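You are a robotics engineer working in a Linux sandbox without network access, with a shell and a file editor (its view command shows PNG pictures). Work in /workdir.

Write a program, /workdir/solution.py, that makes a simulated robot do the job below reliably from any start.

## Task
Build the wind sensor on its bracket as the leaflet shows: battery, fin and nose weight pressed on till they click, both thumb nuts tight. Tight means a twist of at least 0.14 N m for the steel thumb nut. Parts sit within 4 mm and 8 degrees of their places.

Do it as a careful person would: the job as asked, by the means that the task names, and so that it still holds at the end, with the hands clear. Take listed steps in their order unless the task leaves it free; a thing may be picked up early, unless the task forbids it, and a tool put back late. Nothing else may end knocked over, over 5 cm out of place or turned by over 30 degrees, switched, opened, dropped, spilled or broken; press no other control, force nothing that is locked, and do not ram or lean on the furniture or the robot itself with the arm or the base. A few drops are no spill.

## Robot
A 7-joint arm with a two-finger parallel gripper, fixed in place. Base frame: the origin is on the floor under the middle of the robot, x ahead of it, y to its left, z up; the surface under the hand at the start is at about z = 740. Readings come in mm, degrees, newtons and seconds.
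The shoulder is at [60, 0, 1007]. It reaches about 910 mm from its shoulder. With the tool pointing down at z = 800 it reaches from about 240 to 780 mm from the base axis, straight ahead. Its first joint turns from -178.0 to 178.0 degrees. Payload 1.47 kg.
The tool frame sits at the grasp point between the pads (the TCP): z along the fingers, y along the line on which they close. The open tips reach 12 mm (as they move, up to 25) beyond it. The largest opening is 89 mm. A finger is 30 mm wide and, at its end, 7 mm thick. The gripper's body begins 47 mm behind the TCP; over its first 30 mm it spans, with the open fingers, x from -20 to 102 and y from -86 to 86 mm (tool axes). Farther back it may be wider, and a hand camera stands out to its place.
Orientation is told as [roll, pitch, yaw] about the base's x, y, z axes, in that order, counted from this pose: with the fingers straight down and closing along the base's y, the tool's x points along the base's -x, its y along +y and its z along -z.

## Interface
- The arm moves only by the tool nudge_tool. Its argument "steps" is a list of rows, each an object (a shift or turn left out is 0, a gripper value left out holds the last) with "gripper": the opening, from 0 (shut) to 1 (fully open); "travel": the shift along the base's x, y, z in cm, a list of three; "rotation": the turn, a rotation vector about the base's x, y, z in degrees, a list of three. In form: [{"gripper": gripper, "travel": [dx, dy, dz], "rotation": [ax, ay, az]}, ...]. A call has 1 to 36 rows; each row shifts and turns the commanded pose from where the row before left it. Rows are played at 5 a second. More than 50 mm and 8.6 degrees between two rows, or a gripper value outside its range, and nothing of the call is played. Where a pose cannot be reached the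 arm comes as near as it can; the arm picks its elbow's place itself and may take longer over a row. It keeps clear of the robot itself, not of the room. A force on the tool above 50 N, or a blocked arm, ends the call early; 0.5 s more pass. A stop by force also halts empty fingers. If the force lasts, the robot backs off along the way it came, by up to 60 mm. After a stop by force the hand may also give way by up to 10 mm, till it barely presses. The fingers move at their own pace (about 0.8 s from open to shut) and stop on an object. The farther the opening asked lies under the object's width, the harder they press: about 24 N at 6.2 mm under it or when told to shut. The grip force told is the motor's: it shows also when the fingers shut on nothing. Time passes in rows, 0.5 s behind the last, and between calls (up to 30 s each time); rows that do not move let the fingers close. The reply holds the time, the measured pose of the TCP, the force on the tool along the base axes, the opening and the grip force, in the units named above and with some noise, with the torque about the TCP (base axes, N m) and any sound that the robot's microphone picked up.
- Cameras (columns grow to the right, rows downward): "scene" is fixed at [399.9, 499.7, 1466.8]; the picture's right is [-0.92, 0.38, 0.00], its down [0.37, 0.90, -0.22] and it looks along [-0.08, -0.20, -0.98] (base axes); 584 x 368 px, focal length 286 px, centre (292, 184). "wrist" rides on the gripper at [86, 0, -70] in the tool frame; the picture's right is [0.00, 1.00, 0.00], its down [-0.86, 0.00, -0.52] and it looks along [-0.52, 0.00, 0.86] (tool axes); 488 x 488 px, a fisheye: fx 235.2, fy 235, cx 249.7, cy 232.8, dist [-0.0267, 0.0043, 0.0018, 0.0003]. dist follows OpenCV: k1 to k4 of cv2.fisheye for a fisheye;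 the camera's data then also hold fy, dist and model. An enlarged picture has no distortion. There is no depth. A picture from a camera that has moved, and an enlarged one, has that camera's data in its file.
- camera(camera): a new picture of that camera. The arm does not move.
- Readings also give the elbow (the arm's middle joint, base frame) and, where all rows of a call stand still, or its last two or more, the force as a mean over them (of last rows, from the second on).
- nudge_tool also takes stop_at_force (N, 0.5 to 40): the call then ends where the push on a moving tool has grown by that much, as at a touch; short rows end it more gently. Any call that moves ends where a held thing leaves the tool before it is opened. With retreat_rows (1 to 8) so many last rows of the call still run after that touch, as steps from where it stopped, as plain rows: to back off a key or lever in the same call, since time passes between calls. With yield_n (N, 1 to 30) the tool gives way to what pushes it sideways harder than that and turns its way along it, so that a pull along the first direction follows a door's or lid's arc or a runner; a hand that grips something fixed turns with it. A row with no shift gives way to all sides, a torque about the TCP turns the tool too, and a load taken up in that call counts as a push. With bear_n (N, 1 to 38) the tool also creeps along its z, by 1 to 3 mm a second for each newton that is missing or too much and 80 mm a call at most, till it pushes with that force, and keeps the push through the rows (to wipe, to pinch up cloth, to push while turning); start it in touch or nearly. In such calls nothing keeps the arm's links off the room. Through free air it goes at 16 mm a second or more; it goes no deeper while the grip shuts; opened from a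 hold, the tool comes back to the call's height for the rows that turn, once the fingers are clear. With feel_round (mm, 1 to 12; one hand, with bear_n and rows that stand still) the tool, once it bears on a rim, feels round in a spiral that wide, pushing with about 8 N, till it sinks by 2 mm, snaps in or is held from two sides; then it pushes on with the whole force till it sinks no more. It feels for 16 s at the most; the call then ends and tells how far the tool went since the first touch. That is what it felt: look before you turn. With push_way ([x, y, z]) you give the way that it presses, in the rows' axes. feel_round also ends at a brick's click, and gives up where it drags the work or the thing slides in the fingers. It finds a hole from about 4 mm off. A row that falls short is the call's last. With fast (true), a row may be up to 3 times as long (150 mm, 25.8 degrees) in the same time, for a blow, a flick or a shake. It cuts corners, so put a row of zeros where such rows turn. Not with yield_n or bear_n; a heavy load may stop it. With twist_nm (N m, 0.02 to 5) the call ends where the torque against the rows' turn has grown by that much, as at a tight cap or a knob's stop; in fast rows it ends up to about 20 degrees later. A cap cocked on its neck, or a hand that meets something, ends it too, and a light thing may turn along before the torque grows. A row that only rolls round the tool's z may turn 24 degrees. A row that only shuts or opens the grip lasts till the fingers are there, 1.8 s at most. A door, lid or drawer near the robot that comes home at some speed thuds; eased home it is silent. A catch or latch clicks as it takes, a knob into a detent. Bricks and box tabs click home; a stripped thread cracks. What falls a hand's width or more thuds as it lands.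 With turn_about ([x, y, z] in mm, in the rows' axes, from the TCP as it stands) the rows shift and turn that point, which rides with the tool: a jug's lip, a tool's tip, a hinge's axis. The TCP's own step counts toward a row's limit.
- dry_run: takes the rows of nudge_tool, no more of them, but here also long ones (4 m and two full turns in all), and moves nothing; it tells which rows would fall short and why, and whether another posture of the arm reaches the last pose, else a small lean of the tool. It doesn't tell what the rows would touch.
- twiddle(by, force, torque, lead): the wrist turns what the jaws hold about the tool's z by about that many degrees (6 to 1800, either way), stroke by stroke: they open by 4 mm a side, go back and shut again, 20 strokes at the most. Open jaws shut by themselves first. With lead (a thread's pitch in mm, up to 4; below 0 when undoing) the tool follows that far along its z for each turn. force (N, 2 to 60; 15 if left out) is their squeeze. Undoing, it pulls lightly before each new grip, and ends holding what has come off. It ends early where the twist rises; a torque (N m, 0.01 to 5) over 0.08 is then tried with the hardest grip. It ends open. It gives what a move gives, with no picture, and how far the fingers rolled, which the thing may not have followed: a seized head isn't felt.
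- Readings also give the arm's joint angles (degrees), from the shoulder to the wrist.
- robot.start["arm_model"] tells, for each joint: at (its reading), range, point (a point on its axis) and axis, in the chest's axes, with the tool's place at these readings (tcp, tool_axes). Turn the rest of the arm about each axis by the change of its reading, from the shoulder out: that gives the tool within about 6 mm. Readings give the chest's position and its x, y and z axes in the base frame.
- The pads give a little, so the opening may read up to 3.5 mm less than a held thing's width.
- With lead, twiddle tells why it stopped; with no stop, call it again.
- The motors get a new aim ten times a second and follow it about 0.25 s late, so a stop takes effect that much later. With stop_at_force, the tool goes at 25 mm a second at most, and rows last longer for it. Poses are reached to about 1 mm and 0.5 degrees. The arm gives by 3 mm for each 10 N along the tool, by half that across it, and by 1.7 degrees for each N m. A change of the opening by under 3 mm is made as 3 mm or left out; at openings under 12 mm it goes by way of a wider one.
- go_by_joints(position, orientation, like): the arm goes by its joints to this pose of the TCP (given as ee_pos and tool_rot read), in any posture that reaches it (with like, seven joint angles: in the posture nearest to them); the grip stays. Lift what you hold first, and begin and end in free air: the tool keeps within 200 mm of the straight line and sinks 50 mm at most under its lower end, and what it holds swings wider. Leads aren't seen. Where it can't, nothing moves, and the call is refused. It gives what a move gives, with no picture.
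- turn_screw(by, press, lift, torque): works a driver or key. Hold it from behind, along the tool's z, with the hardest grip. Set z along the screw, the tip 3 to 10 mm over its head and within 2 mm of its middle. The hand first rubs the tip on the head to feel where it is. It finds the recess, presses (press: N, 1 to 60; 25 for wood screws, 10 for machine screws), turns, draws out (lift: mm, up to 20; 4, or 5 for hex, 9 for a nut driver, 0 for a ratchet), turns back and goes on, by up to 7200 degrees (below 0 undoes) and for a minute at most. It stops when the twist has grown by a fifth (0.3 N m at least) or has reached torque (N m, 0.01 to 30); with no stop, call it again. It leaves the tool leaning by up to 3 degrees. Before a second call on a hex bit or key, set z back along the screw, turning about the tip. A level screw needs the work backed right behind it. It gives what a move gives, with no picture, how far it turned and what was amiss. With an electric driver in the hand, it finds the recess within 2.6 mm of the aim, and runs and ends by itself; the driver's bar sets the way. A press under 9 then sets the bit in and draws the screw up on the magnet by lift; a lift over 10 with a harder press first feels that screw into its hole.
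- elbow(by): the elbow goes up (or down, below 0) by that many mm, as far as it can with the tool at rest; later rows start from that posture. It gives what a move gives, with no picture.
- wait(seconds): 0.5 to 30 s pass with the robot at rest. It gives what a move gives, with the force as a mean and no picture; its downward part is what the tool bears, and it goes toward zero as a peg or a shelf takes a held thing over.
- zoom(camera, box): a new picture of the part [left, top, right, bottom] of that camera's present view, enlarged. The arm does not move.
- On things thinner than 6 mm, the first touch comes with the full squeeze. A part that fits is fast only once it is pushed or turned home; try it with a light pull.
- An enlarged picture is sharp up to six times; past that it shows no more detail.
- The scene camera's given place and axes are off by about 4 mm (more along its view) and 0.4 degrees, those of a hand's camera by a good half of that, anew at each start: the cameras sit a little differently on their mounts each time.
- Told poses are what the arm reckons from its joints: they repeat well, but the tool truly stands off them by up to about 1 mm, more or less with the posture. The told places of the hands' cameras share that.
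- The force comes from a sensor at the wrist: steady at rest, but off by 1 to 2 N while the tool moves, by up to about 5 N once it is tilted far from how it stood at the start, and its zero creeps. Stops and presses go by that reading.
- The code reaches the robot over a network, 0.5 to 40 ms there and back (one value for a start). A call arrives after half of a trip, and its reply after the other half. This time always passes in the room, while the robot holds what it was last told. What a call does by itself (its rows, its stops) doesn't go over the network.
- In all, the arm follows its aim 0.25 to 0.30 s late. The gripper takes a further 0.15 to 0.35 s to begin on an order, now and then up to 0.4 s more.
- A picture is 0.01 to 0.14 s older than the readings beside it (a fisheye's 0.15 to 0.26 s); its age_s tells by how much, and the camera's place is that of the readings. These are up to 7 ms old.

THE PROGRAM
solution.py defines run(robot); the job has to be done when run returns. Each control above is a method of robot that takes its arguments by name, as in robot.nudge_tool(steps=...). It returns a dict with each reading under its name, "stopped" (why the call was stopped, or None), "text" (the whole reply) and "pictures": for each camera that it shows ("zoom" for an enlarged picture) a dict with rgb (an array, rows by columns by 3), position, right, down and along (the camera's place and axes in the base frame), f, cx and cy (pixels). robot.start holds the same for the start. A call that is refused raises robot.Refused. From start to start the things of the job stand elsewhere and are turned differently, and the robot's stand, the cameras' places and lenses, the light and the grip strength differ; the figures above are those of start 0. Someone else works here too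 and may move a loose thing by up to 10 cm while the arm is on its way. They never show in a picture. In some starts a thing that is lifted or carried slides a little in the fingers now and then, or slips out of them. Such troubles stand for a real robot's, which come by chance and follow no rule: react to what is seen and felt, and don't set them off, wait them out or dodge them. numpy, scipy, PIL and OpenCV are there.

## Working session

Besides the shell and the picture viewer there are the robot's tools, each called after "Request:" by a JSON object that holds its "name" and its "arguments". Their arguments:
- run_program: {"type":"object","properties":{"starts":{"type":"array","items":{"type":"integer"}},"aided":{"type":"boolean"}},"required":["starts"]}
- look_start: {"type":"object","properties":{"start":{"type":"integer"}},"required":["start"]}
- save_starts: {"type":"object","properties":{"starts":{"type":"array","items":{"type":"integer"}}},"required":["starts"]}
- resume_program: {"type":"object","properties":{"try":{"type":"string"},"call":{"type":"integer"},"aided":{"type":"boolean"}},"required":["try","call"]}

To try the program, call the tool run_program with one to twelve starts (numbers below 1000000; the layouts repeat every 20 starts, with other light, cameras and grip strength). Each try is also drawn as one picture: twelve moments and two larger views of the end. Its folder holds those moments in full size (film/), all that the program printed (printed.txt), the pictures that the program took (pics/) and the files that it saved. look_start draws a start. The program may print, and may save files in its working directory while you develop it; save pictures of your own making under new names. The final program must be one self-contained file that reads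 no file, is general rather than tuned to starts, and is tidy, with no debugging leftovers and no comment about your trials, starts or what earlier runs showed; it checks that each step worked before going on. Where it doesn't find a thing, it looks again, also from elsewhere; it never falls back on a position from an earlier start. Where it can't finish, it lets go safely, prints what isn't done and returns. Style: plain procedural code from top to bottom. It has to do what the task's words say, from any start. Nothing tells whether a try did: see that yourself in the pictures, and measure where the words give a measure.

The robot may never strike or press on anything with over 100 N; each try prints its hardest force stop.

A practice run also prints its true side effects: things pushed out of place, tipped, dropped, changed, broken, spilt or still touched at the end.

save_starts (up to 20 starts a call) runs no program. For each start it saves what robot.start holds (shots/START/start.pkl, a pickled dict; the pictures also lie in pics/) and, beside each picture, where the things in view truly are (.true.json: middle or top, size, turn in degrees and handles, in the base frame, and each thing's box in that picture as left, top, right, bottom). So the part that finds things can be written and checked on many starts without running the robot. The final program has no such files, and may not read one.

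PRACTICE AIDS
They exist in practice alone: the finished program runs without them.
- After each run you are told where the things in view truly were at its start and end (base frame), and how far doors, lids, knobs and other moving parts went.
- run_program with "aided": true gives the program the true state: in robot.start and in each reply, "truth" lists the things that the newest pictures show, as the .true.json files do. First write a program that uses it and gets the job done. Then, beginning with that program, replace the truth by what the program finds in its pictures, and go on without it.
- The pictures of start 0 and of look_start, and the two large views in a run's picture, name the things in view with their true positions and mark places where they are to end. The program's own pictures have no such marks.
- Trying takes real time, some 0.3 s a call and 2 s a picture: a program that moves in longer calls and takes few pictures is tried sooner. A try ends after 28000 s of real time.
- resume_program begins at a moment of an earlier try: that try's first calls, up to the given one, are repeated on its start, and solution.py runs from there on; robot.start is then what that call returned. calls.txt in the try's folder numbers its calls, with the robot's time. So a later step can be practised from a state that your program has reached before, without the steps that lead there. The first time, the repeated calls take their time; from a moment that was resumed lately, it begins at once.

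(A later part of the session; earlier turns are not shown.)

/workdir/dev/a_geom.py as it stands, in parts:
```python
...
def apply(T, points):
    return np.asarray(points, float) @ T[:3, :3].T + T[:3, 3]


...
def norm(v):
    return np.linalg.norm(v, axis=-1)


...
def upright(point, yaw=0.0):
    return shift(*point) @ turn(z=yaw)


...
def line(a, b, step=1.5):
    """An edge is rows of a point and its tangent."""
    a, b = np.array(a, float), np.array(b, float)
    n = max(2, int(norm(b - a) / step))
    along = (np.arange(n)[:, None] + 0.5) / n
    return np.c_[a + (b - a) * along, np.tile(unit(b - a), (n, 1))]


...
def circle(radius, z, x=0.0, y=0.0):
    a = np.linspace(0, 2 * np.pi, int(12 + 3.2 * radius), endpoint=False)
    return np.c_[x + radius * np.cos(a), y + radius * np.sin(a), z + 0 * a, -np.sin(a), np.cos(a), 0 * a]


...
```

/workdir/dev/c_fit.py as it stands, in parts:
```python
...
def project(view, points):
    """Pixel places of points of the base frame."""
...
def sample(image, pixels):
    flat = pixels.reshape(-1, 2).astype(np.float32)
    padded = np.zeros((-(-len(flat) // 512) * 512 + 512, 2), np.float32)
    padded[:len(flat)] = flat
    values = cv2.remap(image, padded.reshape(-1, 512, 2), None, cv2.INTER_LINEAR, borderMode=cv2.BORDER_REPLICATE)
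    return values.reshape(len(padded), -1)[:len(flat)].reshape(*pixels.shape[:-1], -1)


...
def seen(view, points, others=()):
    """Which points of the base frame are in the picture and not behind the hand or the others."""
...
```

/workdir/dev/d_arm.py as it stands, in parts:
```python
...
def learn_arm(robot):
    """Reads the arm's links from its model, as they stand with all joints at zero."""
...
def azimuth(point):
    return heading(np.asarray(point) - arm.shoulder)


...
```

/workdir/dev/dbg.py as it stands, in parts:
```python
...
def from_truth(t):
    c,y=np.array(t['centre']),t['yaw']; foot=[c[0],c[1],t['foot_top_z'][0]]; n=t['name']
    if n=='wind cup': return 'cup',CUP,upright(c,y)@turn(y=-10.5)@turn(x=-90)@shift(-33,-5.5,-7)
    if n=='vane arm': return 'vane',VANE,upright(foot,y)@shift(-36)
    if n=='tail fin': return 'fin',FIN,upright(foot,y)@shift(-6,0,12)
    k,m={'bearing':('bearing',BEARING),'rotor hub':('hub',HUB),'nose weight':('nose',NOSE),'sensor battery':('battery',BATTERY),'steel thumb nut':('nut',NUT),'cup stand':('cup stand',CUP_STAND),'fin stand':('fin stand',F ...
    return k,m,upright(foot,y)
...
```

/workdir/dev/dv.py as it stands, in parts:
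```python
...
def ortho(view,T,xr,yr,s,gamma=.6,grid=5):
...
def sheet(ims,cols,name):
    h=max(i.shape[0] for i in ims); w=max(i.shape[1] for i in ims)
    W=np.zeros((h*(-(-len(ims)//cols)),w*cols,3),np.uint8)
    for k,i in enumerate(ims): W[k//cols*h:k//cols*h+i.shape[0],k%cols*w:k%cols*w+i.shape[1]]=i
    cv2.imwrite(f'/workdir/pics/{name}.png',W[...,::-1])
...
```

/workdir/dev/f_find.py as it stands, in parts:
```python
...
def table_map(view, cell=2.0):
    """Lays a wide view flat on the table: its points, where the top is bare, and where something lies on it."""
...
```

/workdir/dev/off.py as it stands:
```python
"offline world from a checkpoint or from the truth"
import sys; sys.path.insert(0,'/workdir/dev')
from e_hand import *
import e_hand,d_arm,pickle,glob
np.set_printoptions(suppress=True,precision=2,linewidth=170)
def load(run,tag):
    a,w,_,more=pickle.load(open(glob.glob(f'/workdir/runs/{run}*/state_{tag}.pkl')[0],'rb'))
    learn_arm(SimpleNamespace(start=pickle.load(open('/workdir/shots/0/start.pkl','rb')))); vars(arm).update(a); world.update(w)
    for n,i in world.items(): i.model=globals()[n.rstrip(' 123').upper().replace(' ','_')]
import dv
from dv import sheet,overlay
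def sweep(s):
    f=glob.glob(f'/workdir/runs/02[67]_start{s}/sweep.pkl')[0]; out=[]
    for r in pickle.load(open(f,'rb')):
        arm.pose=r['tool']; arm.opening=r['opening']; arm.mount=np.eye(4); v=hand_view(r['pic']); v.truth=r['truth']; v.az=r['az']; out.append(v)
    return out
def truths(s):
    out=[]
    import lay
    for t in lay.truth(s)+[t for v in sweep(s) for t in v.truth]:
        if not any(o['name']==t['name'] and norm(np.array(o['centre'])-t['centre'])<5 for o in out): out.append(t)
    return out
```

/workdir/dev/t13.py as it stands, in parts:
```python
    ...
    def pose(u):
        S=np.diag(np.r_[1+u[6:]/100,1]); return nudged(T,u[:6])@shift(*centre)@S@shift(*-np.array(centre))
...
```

```bash
cd /workdir/dev; cat e3.py e5.py e7.py e8.py e9.py e10.py lay.py; ls ../runs ../shots | head -80
```

```text
def rel(): return offset(world['bracket'].pose,arm.pose@arm.in_hand)
def xpick(name,g,up=45,extra=14):
    item=world[name]; set_grip(min(88,g.width+extra))
    travel(item.pose@g.tool@shift(z=-up)); measure(name,[picture_of(name)],STANDING if name[:3]!='cup' else LOOSE)
    G=item.pose@g.tool; say('clear',clearance(G,arm.opening,obstacles([name]),posture_for(G)))
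    home_in(G@shift(z=-12),.5); say('left',feel_to(G,6,4)); home_in(G,.3)
    set_grip(0); say('width',arm.opening)
    arm.held,arm.in_hand=name,inverse(arm.pose)@item.pose
    play(between(arm.pose,shift(z=40)@arm.pose,10)); measure_in_hand(); say('in hand',offset(inverse(g.tool),arm.in_hand))
def xhover(seat,entry,focus):
    travel(shift(z=entry+15)@seat@inverse(arm.in_hand)); measure_in_hand()
    v=snap(apply(world['bracket'].pose,focus),4); measure('bracket',[v],(2,2,.5,0,0,0),2)
def xopen(width,up=45):
    carry_along(); set_grip(width); arm.held=None; play(between(arm.pose,arm.pose@shift(z=-up),10))
def best_yaw(name,point,width,yaws):
    o=[]
    for y in yaws:
        g=pinch(point,y,0,width); G=world[name].pose@g.tool; J=posture_for(G)
        if J is not None: o.append((min(clearance(G,min(88,width+14),obstacles([name]),J),12)-abs(J[6])/100,y))
    return pinch(point,max(o)[1],0,width)
def run(robot):
    seed0(robot); br=world['bracket']; vs=[]
    for y in (180,90,270,30):
        P=apply(br.pose,[0,0,70]); travel(looking_at(P,azimuth(P)+y,230))
        vs+=[snap(apply(br.pose,p),5) for p in ([[-24,-17,55],[24,17,55],[24,-17,43],[-24,17,43]],[[-140,0,56],[-100,0,56],[-120,20,56],[-120,-20,56],[-120,0,107]],[[140,0,90],[100,0,90],[120,20,90],[120,-20,90],[120,0,141]])]
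    measure('bracket',vs,STANDING)
    checkpoint('a')
    xpick('battery',best_yaw('battery',(0,0,15),22,(0,180)))
    s=0 if posture_for(br.pose@shift(z=43)@inverse(arm.in_hand)) is not None else 180
    seat=lambda:br.pose@shift(z=43)@turn(z=s)
    xhover(seat(),12.5,[[-24,-17,55],[24,17,55],[24,-17,43],[-24,17,43]])
    goal=seat()@inverse(arm.in_hand); home_in(shift(z=16)@goal); say(rel())
    for k in range(3):
        feel_to(shift(z=-2)@goal,5,1); say(rel(),arm.reply['wrist_force'])
    for f in (10,18,26):
        play([arm.pose]*8,bear_n=f); say(rel(),arm.reply['wrist_force'])
    measure_in_hand(); xopen(36); measure('battery',[picture_of('battery')],LOOSE); say(offset(br.pose,world['battery'].pose)); told('batt')
    checkpoint('b')
    for name,x,z,tip,g in (('bearing 1',-120,45,106.8,(13.5,22)),('bearing 2',120,79,140.8,(13.5,22)),('hub',-120,67,106.8,(15.5,18))):
        xpick(name,best_yaw(name,(0,0,g[0]),g[1],range(0,360,30)))
        P=apply(br.pose,[x,0,z]); s=wrap(azimuth(P)+180-yaw_of(br.pose@inverse(arm.in_hand)@POINTING_DOWN))
        if name=='hub': s=round(s/120)*120
        seat=lambda:br.pose@shift(x,0,z)@turn(z=s)
        xhover(seat(),tip-z,[[x-20,0,tip-50],[x+20,0,tip-50],[x,20,tip-50],[x,-20,tip-50],[x,0,tip]])
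        goal=seat()@inverse(arm.in_hand); home_in(shift(z=tip-z+3)@goal); say(rel())
        feel_to(shift(z=tip-z-8)@goal,5,1); say(rel(),arm.reply['wrist_force'])
        feel_to(shift(z=-2)@goal,6,2); say(rel(),arm.reply['wrist_force'])
        play([arm.pose]*8,bear_n=10); say(rel(),arm.reply['wrist_force'])
        measure_in_hand(); xopen(36,60); measure(name,[picture_of(name)],LOOSE); say(offset(br.pose,world[name].pose)); told(name[:3])
        checkpoint(name[0]+name[-1])
def spun(T,step=15): return [T@turn(z=a) for a in range(0,360,step)]
def rotor(): return ['hub']+[n for n in world if n[:3]=='cup' and getattr(world[n],'socket',None) is not None]
def spin_about(name,by): return world[name].pose@turn(z=by)@inverse(world[name].pose)
def turn_hub(by):
    names=rotor(); R=spin_about('hub',by); best=None
    name=names[-1]; grips=HUB.grips if name=='hub' else pinches((9,0,3),11.2,(0,180),(0,))
    pts=obstacles(name)
    for g in grips:
        if g.cost>0: continue
        G=world[name].pose@g.tool
        for a in postures(G):
            for b in postures(R@G):
                if abs(a[6]-b[6]-by)<40 and abs(a[4])<60 and clearance(G,a,g.opening,pts)>1:
                    c=twistedness(a)+twistedness(b)
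                    if best is None or c<best[0]: best=c,g
    g=best[1]; take_hold(name,g)
    if name!='hub': G=arm.pose; bear_down(6,5); say('pressed',offset(G,arm.pose))
    n=int(abs(by)/6)+1; G=arm.aim
    play([spin_about('hub',by*i/n)@G for i in range(1,n+1)]); say(arm.reply['wrist_force'],arm.reply['moment'])
    for m in names: world[m].pose=R@world[m].pose
    let_go(g.width); measure('hub',[picture_of('hub')],(1,1,1,1,1,5))
def run(robot):
    restore(robot,'012','c0'); br=world['bracket']; hub=world['hub']; world['cup 1'].socket=0
    for k in (1,2):
        name='cup %d'%(k+1); item=world[name]; best=None; t=time.time()
        for by in sorted(range(-165,181,15),key=abs):
            R=spin_about('hub',by); keep={m:world[m].pose for m in rotor()}
            for m in keep: world[m].pose=R@keep[m]
            for j in set(range(3))-{world[m].socket for m in rotor()[1:]}:
                p=best_grip(name,[hub.pose@SOCKETS[j]],limit=best.cost if best else np.inf)
                if p: best=p; p.by=by; p.socket=j
            for m in keep: world[m].pose=keep[m]
        say(best.cost,best.by,best.socket,best.grip.cost,postures(best.place@best.grip.tool),time.time()-t)
        turn_hub(best.by); checkpoint('t%d'%k)
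        pick(name,best.grip); say('in hand',offset(inverse(best.grip.tool),arm.in_hand))
        seat=lambda:hub.pose@SOCKETS[best.socket]; rel=lambda:offset(seat(),arm.pose@arm.in_hand)
        travel(shift(z=11+12)@seat()@inverse(arm.in_hand)); measure_in_hand(); measure('hub',[picture_of('hub')],(1.5,1.5,1.5,.5,.5,4))
        go_straight(shift(z=13)@seat()@inverse(arm.in_hand),5); measure_in_hand(); say(rel()); checkpoint('h%d'%k)
        for i in range(3):
            bear_down(4,4,yield_n=1); say(rel(),arm.reply['wrist_force'],arm.reply['moment'])
            if rel()[2]<1: break
        measure_in_hand(); say(rel())
        let_go(40); measure(name,[picture_of(name)],LOOSE); say(offset(seat(),item.pose)); told('cup'); item.socket=best.socket; checkpoint('c%d'%k)
    turn_hub(wrap(yaw_of(br.pose)-yaw_of(hub.pose),120)); told('cup'); told('hub'); checkpoint('cups')
    p=best_grip('vane',[br.pose@shift(120,0,102)]); say(p.cost,p.grip.cost); pick('vane',p.grip)
    seat=lambda:br.pose@shift(120,0,102)
    travel(shift(z=38+12)@seat()@inverse(arm.in_hand)); measure_in_hand()
    measure('bracket',[snap(apply(br.pose,[[100,0,90],[140,0,90],[120,20,90],[120,-20,90],[120,0,141]]),4)],(2,2,.5,0,0,0),2)
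    goal=seat()@inverse(arm.in_hand); go_straight(shift(z=41)@goal); say(rel())
    feel_to(shift(z=30)@goal,5,1); say(rel(),arm.reply['wrist_force'])
    feel_to(shift(z=-2)@goal,6,2); say(rel(),arm.reply['wrist_force'])
    measure_in_hand(); let_go(20); measure('vane',[picture_of('vane')],LOOSE); say(offset(br.pose,world['vane'].pose)); told('vane'); checkpoint('v')
def spun(T,step=15): return [T@turn(z=a) for a in range(0,360,step)]
def run(robot):
    restore(robot,'020','v'); br=world['bracket']
    for k,(x,z) in enumerate(((-120,96),(120,130))):
        name='nut %d'%(k+1); item=world[name]
        seat=lambda:br.pose@shift(x,0,z)
        p=best_grip(name,spun(seat()),[g for g in NUT.grips if g.cost==0]); say(p.cost)
        spin=inverse(seat())@p.place
        pick(name,p.grip); say('in hand',offset(inverse(p.grip.tool),arm.in_hand))
        rel=lambda:offset(seat()@spin,arm.pose@arm.in_hand)
        travel(shift(z=10+22)@seat()@spin@inverse(arm.in_hand)); measure_in_hand()
        measure('bracket',[snap(apply(br.pose,[[x-20,0,z-40],[x+20,0,z-40],[x,20,z-40],[x,-20,z-40],[x,0,z+11]]),4)],(2,2,.5,0,0,0),2)
        goal=seat()@spin@inverse(arm.in_hand); go_straight(shift(z=14)@goal); say(rel()); checkpoint('nh%d'%k)
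        feel_to(shift(z=2)@goal,3,0.7); say(rel(),arm.reply['wrist_force'],arm.reply['stopped'])
        measure_in_hand(); say(rel())
        checkpoint('nt%d'%k)
        r=note(arm.robot.twiddle(by=1800,force=15,torque=0.2,lead=1.0)); arm.aim=arm.pose; say(r['text']); say(rel())
        arm.held=None; go_straight(arm.aim@shift(z=-30),10); item.pose=seat()@shift(z=3)
        measure(name,[picture_of(name)],(1,1,5,1,1,0),4); say(offset(seat(),item.pose)); told('nut'); told('hub'); told('vane'); checkpoint('n%d'%k)
        break
def spun(T,step=15): return [T@turn(z=a) for a in range(0,360,step)]
def tw(**k):
    r=note(arm.robot.twiddle(**k)); arm.aim=arm.pose; say(r['text'].replace('\n',' | ')); return r
def run(robot):
    restore(robot,'021','n0'); br=world['bracket']
    x,z=-120,96; seat=lambda:br.pose@shift(x,0,z); item=world['nut 1']
    go_straight(arm.aim@shift(z=30),10)
    for i in range(4):
        r=tw(by=1800,force=15,torque=0.2,lead=1.0); say(offset(seat(),arm.pose))
        if r['fingers rolled']<700: break
    go_straight(arm.aim@shift(z=-30),10); item.pose=seat()
    measure('nut 1',[picture_of('nut 1')],(1,1,5,1,1,0),4); say(offset(seat(),item.pose)); told('nut'); told('hub'); told('vane'); checkpoint('n0')
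def spun(T,step=15): return [T@turn(z=a) for a in range(0,360,step)]
def run(robot):
    restore(robot,'023','n1'); br=world['bracket']
    vane=world['vane']; seat=lambda:vane.pose@shift(-51,0,12); it=world['nose']
    az=azimuth(it.pose[:3,3])-yaw_of(it.pose)
    p=best_grip('nose',spun(seat()),[pinch((0,0,8),az+y,l,20) for y in range(-60,61,5) for l in (-26,-28,-30,-32)]+[pinch((0,0,8),az+y+180,-l,20) for y in range(-60,61,5) for l in (-26,-28,-30,-32)]); say(p.cost,p.grip.cost); spin=inverse(seat())@p.place
    rel=lambda:offset(seat()@spin,arm.pose@arm.in_hand)
    pick('nose',p.grip)
    travel(shift(z=12+18)@seat()@spin@inverse(arm.in_hand)); measure_in_hand(); measure('vane',[snap(apply(seat(),[[15,15,-12],[-15,-15,12],[-15,15,0],[15,-15,0]]),10)],(1.5,1.5,1,1,1,2))
    checkpoint('nh')
    goal=seat()@spin@inverse(arm.in_hand); go_straight(shift(z=15)@goal); say(rel())
    feel_to(goal,4,1); say(rel(),arm.reply['wrist_force'],arm.reply['stopped'])
    for f in (8,14,20,26):
        r=bear_down(f,8); say(f,rel(),r['wrist_force'],r.get('heard'))
        if r.get('heard'): break
    measure_in_hand(); let_go(20); measure('nose',[picture_of('nose')],LOOSE); measure('vane',[picture_of('vane')],LOOSE); say(offset(seat()@spin,world['nose'].pose)); told('nose'); told('vane'); checkpoint('nose')
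    seat=lambda:vane.pose@shift(111.8,0,15.5); spin=np.eye(4)
    p=best_grip('fin',[seat()]); say(p.cost,p.grip.cost,p.grip.tool); pick('fin',p.grip)
    go_straight(shift(z=10)@arm.aim)
    travel(shift(z=12+18)@seat()@spin@inverse(arm.in_hand)); measure_in_hand(); measure('vane',[snap(apply(seat(),[[18,7,0],[-18,-7,0],[-18,7,-15],[18,-7,-15]]),10)],(1.5,1.5,1,1,1,2))
    checkpoint('fh')
    goal=seat()@spin@inverse(arm.in_hand); go_straight(shift(z=15)@goal); say(rel())
    feel_to(goal,4,1); say(rel(),arm.reply['wrist_force'],arm.reply['stopped'])
    for f in (8,14,20,26):
        r=bear_down(f,8); say(f,rel(),r['wrist_force'],r.get('heard'))
        if r.get('heard'): break
    measure_in_hand(); let_go(4); measure('fin',[picture_of('fin')],LOOSE); measure('vane',[picture_of('vane')],LOOSE); say(offset(seat()@spin,world['fin'].pose)); told('fin'); told('vane'); checkpoint('fin')
def run(robot):
    learn_arm(robot); arm.robot=Logged(robot); out=[]
    az0=azimuth(arm.pose[:3,3]); azs=[-55,-20,15,50,85]
    if az0>30: azs=azs[::-1]
    for az in azs:
        T=tool_pose(apply(shift(*arm.shoulder[:2])@turn(z=az),[490,0,1090]),az+180,15,az)
        try: travel(T)
        except Trouble as e: say(az,e); continue
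        come_to_rest(); r=arm.robot.camera(camera='wrist')
        out.append(dict(pic=r['pictures']['wrist'],tool=arm.pose,opening=arm.opening,truth=r.get('truth'),az=az))
    pickle.dump(out,open('sweep.pkl','wb'))
import json,pickle,numpy as np
def truth(s):
    out=[]
    for c in ('scene','wrist'):
        for t in json.load(open(f'/workdir/shots/{s}/pics/000_{c}.true.json'))['things']:
            if not any(o['name']==t['name'] and o['centre']==t['centre'] for o in out): out.append(t)
    return out
if __name__=='__main__':
  import cv2
  W=np.full((4*420,5*400,3),255,np.uint8)
  for s in range(20):
    T=truth(s); d=pickle.load(open(f'shots/{s}/start.pkl','rb'))
    odd=[(t['name'],t['centre'],t['tilt'],t['foot_top_z']) for t in T if (t['name']=='wind cup' and (t['centre'][2]!=748 or t['tilt']!=90)) or (t['name']!='wind cup' and t['tilt']!=0)]
    far=max(T,key=lambda t:np.hypot(t['centre'][0]-60,t['centre'][1])*(t['name'] not in('leaflet',)))
    near=min(T,key=lambda t:np.hypot(t['centre'][0]-60,t['centre'][1]))
    print(s,len(T),d['ee_pos'],d['tool_rot'],d['arm_model']['point'][0],d['chest position'][2],'far',far['name'],round(np.hypot(far['centre'][0]-60,far['centre'][1])),'near',round(np.hypot(near['centre'][0]-60,near['centre'][1])),odd, [(t['centre'],t['yaw']) for t in T if t['name'] in('cup stand','leaflet')], round(d['pictures']['wrist']['f']))
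    im=W[(s//5)*420:(s//5+1)*420,(s%5)*400:(s%5+1)*400]
    f=lambda x,y:(int(220-y*.25),int(340-x*.3*.25/.3))
    cv2.circle(im,f(60,0),int(720*.25),(200,200,200)); cv2.circle(im,f(60,0),10,(0,0,0)); cv2.putText(im,str(s),(10,30),0,1,(0,0,0))
    for t in T:
        a=np.radians(t['yaw']); u=np.array([np.cos(a),np.sin(a)]);v=np.array([-u[1],u[0]]); c=np.array(t['centre'][:2]); sx,sy=t['size'][:2]
        if t['name']=='wind cup': sy=40
        P=np.array([f(*(c+u*i*sx/2+v*j*sy/2)) for i,j in((1,1),(1,-1),(-1,-1),(-1,1))])
        cv2.polylines(im,[P],True,{'wind cup':(0,0,0),'tail fin':(0,0,255),'sensor battery':(255,0,0),'nose weight':(0,160,255),'cup stand':(0,80,160)}.get(t['name'],(100,130,100)))
  cv2.imwrite('pics/lay.png',W)
../runs:
002_start1
003_start1
004_start0
005_start0
006_start0
007_start0
008_start0
009_start0
010_start0
011_start0
012_start0
013_start0
014_start0
015_start0
016_start0
017_start0
018_start0
019_start0
020_start0
021_start0
022_start0
023_start0
024_start0
025_start16
026_start0
026_start1
026_start10
026_start11
026_start2
026_start3
026_start4
026_start5
026_start6
026_start7
026_start8
026_start9
027_start12
027_start13
027_start14
027_start15
027_start16
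027_start17
027_start18
027_start19

../shots:
0
1
10
11
12
13
14
15
16
17
18
19
2
3
4
5
6
7
8
9
```

View /workdir/start0/pics/000_scene.png

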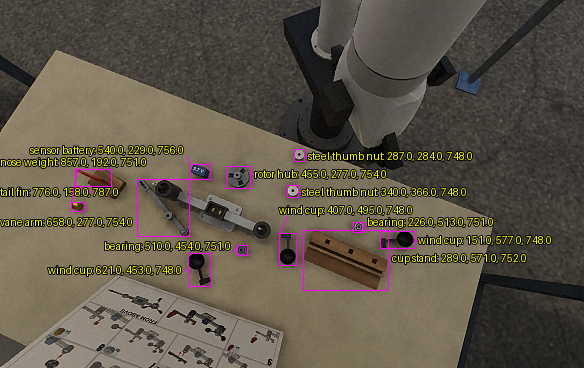

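View /workdir/start0/pics/000_wrist.png

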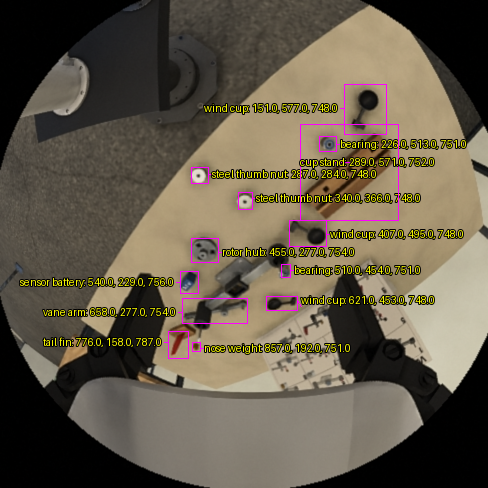

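```bash
cd /workdir/dev; cat > t21.py <<'E'
from off import *
learn_arm(SimpleNamespace(start=pickle.load(open('/workdir/shots/0/start.pkl','rb'))))
ims=[]
for s in (1,9,11,15):
    vs=sweep(s); T=truths(s)
    c=np.mean([t['centre'] for t in T if t['name']!='leaflet'],0)
    v=min(vs,key=lambda v:abs(v.az-azimuth(c)))
    ims.append(dv.ortho(v,upright((c[0],c[1],740),azimuth(c)-90),(-400,400),(-260,260),0.9,gamma=.8,grid=1000))
sheet(ims,2,'m2')
E
python3 t21.py
```

```text
(no output)
```

View /workdir/pics/m2.png

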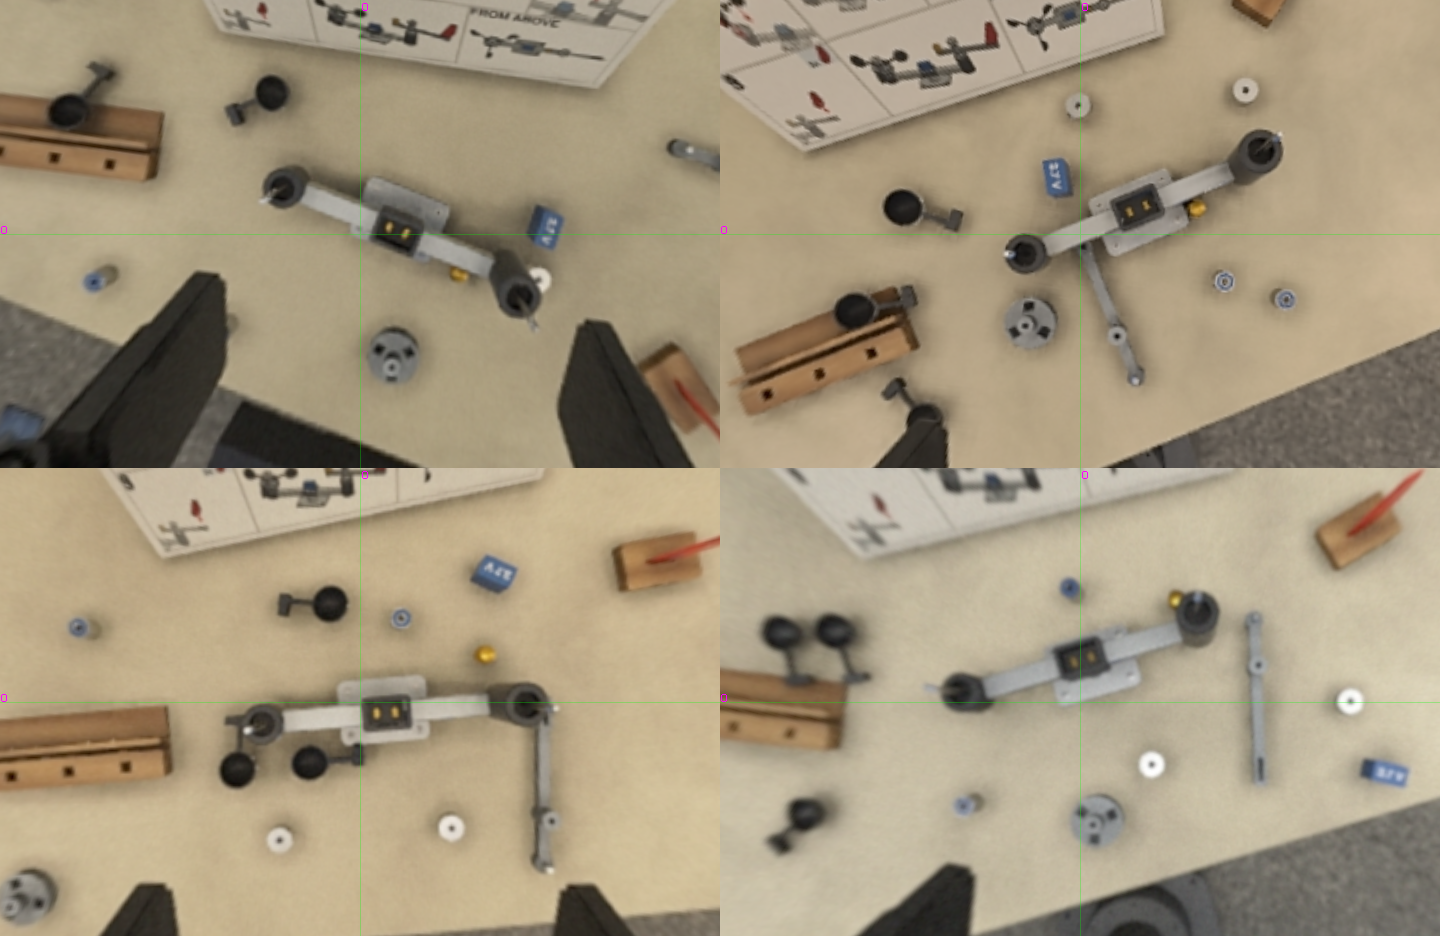

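```bash
cd /workdir/dev; cat > t22.py <<'E'
from off import *
from f_find import *
exec(open('dbg.py').read())
learn_arm(SimpleNamespace(start=pickle.load(open('/workdir/shots/0/start.pkl','rb'))))
D={}
for s in range(20):
    for v in sweep(s):
        m=table_map(v)
        if m is None: continue
        tone=np.log(cv2.GaussianBlur(sample(v.rgb,project(v,m.grid)),(0,0),.7)+8); ref=np.median(tone[m.bare],0)
        for t in v.truth:
            k,M,T=from_truth(t); P=apply(T,M.skin)
            if k=='leaflet': P=apply(T,[[x,-96+146*u,4+255*u] for x in range(-190,191,20) for u in np.arange(.05,.6,.05)])
            if not seen(v,P).all() or norm((T[:3,3]-v.pose[:3,3])[:2])>400: continue
            px=project(v,P); c=np.log(sample(v.rgb,px)+8)-ref
            f=np.c_[c.mean(1),-np.diff(c,axis=1)]
            D.setdefault(k,[]).append(f)
import matplotlib; matplotlib.use('Agg'); import matplotlib.pyplot as plt
fig,ax=plt.subplots(4,6,figsize=(18,11))
for i,(k,L) in enumerate(D.items()):
    A=np.vstack(L); A=A[np.random.permutation(len(A))[:4000]]; med=np.array([np.median(f,0) for f in L])
    print(k,len(L),'med',np.median(med,0),'lo',med.min(0),'hi',med.max(0))
    a=ax[2*(i//6),i%6]; a.plot(A[:,1]+A[:,2],A[:,0],'.',ms=1); a.plot(med[:,1]+med[:,2],med[:,0],'r.'); a.set_title(k+' warm/light'); a.set_xlim(-1.5,1.5); a.set_ylim(-2.2,.8); a.grid()
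    a=ax[2*(i//6)+1,i%6]; a.plot(A[:,1],A[:,2],'.',ms=1); a.plot(med[:,1],med[:,2],'r.'); a.set_xlim(-.8,1.2); a.set_ylim(-.8,1.2); a.grid()
plt.tight_layout(); plt.savefig('/workdir/pics/m2.png',dpi=80)
E
python3 t22.py
```

```text
Traceback (most recent call last):
  File "/workdir/dev/t22.py", line 18, in <module>
    import matplotlib; matplotlib.use('Agg'); import matplotlib.pyplot as plt
    ^^^^^^^^^^^^^^^^^
ModuleNotFoundError: No module named 'matplotlib'
```

```bash
cd /workdir/dev; python3 - <<'E'
s=open('t22.py').read()
s=s[:s.index('import matplotlib')]+'''
ims=[]
for i,(k,L) in enumerate(D.items()):
    A=np.vstack(L); A=A[np.random.permutation(len(A))[:4000]]; med=np.array([np.median(f,0) for f in L])
    print(k,len(L),'med',np.median(med,0),'lo',med.min(0),'hi',med.max(0))
    im=np.full((480,260,3),255,np.uint8)
    for g in np.arange(-2,1.6,.5):
        c=(0,0,0) if g==0 else (210,210,210); cv2.line(im,(int(130+g*85),0),(int(130+g*85),260),c); cv2.line(im,(0,int(70-g*85)),(260,int(70-g*85)),c)
        if abs(g)<=1: cv2.line(im,(int(100+g*100),270),(int(100+g*100),480),c); cv2.line(im,(0,int(390-g*100)),(260,int(390-g*100)),c)
    for X,c,r in((A,(0,0,255),0),(med,(255,0,0),1)):
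        for f in X: cv2.circle(im,(int(130+(f[1]+f[2])*85),int(70-f[0]*85)),r,c,-1); cv2.circle(im,(int(100+f[1]*100),int(390-f[2]*100)),r,c,-1)
    cv2.putText(im,k,(3,14),0,.5,(0,100,0)); ims.append(im)
sheet(ims,6,'m2')
'''
open('t22.py','w').write(s)
E
python3 t22.py
```

```text
bearing 85 med [-0.32 -0.05 -0.14] lo [-0.53 -0.08 -0.2 ] hi [0.09 0.01 0.01]
cup 128 med [-1.12 -0.02 -0.06] lo [-1.45 -0.04 -0.12] hi [-0.76  0.01 -0.  ]
nut 86 med [-0.   -0.04 -0.11] lo [-0.53 -0.06 -0.16] hi [ 0.24 -0.02 -0.05]
cup stand 31 med [-0.49  0.2   0.18] lo [-0.58  0.18  0.14] hi [-0.42  0.22  0.24]
hub 38 med [-0.3  -0.08 -0.17] lo [-0.64 -0.09 -0.19] hi [-0.2  -0.05 -0.15]
vane 37 med [-0.37 -0.07 -0.15] lo [-0.63 -0.08 -0.17] hi [-0.13 -0.04 -0.12]
battery 45 med [-0.54 -0.21 -0.4 ] lo [-0.74 -0.28 -0.48] hi [-0.32 -0.15 -0.31]
fin 29 med [-0.94  0.79  0.15] lo [-1.17  0.45  0.06] hi [-0.61  1.18  0.2 ]
nose 42 med [-0.53  0.14  0.44] lo [-1.59 -0.03 -0.15] hi [-0.34  0.2   0.63]
fin stand 13 med [-0.6   0.23  0.17] lo [-0.64  0.2   0.12] hi [-0.45  0.25  0.23]
leaflet 4 med [ 0.06 -0.03 -0.11] lo [ 0.06 -0.04 -0.13] hi [ 0.09 -0.03 -0.1 ]
```

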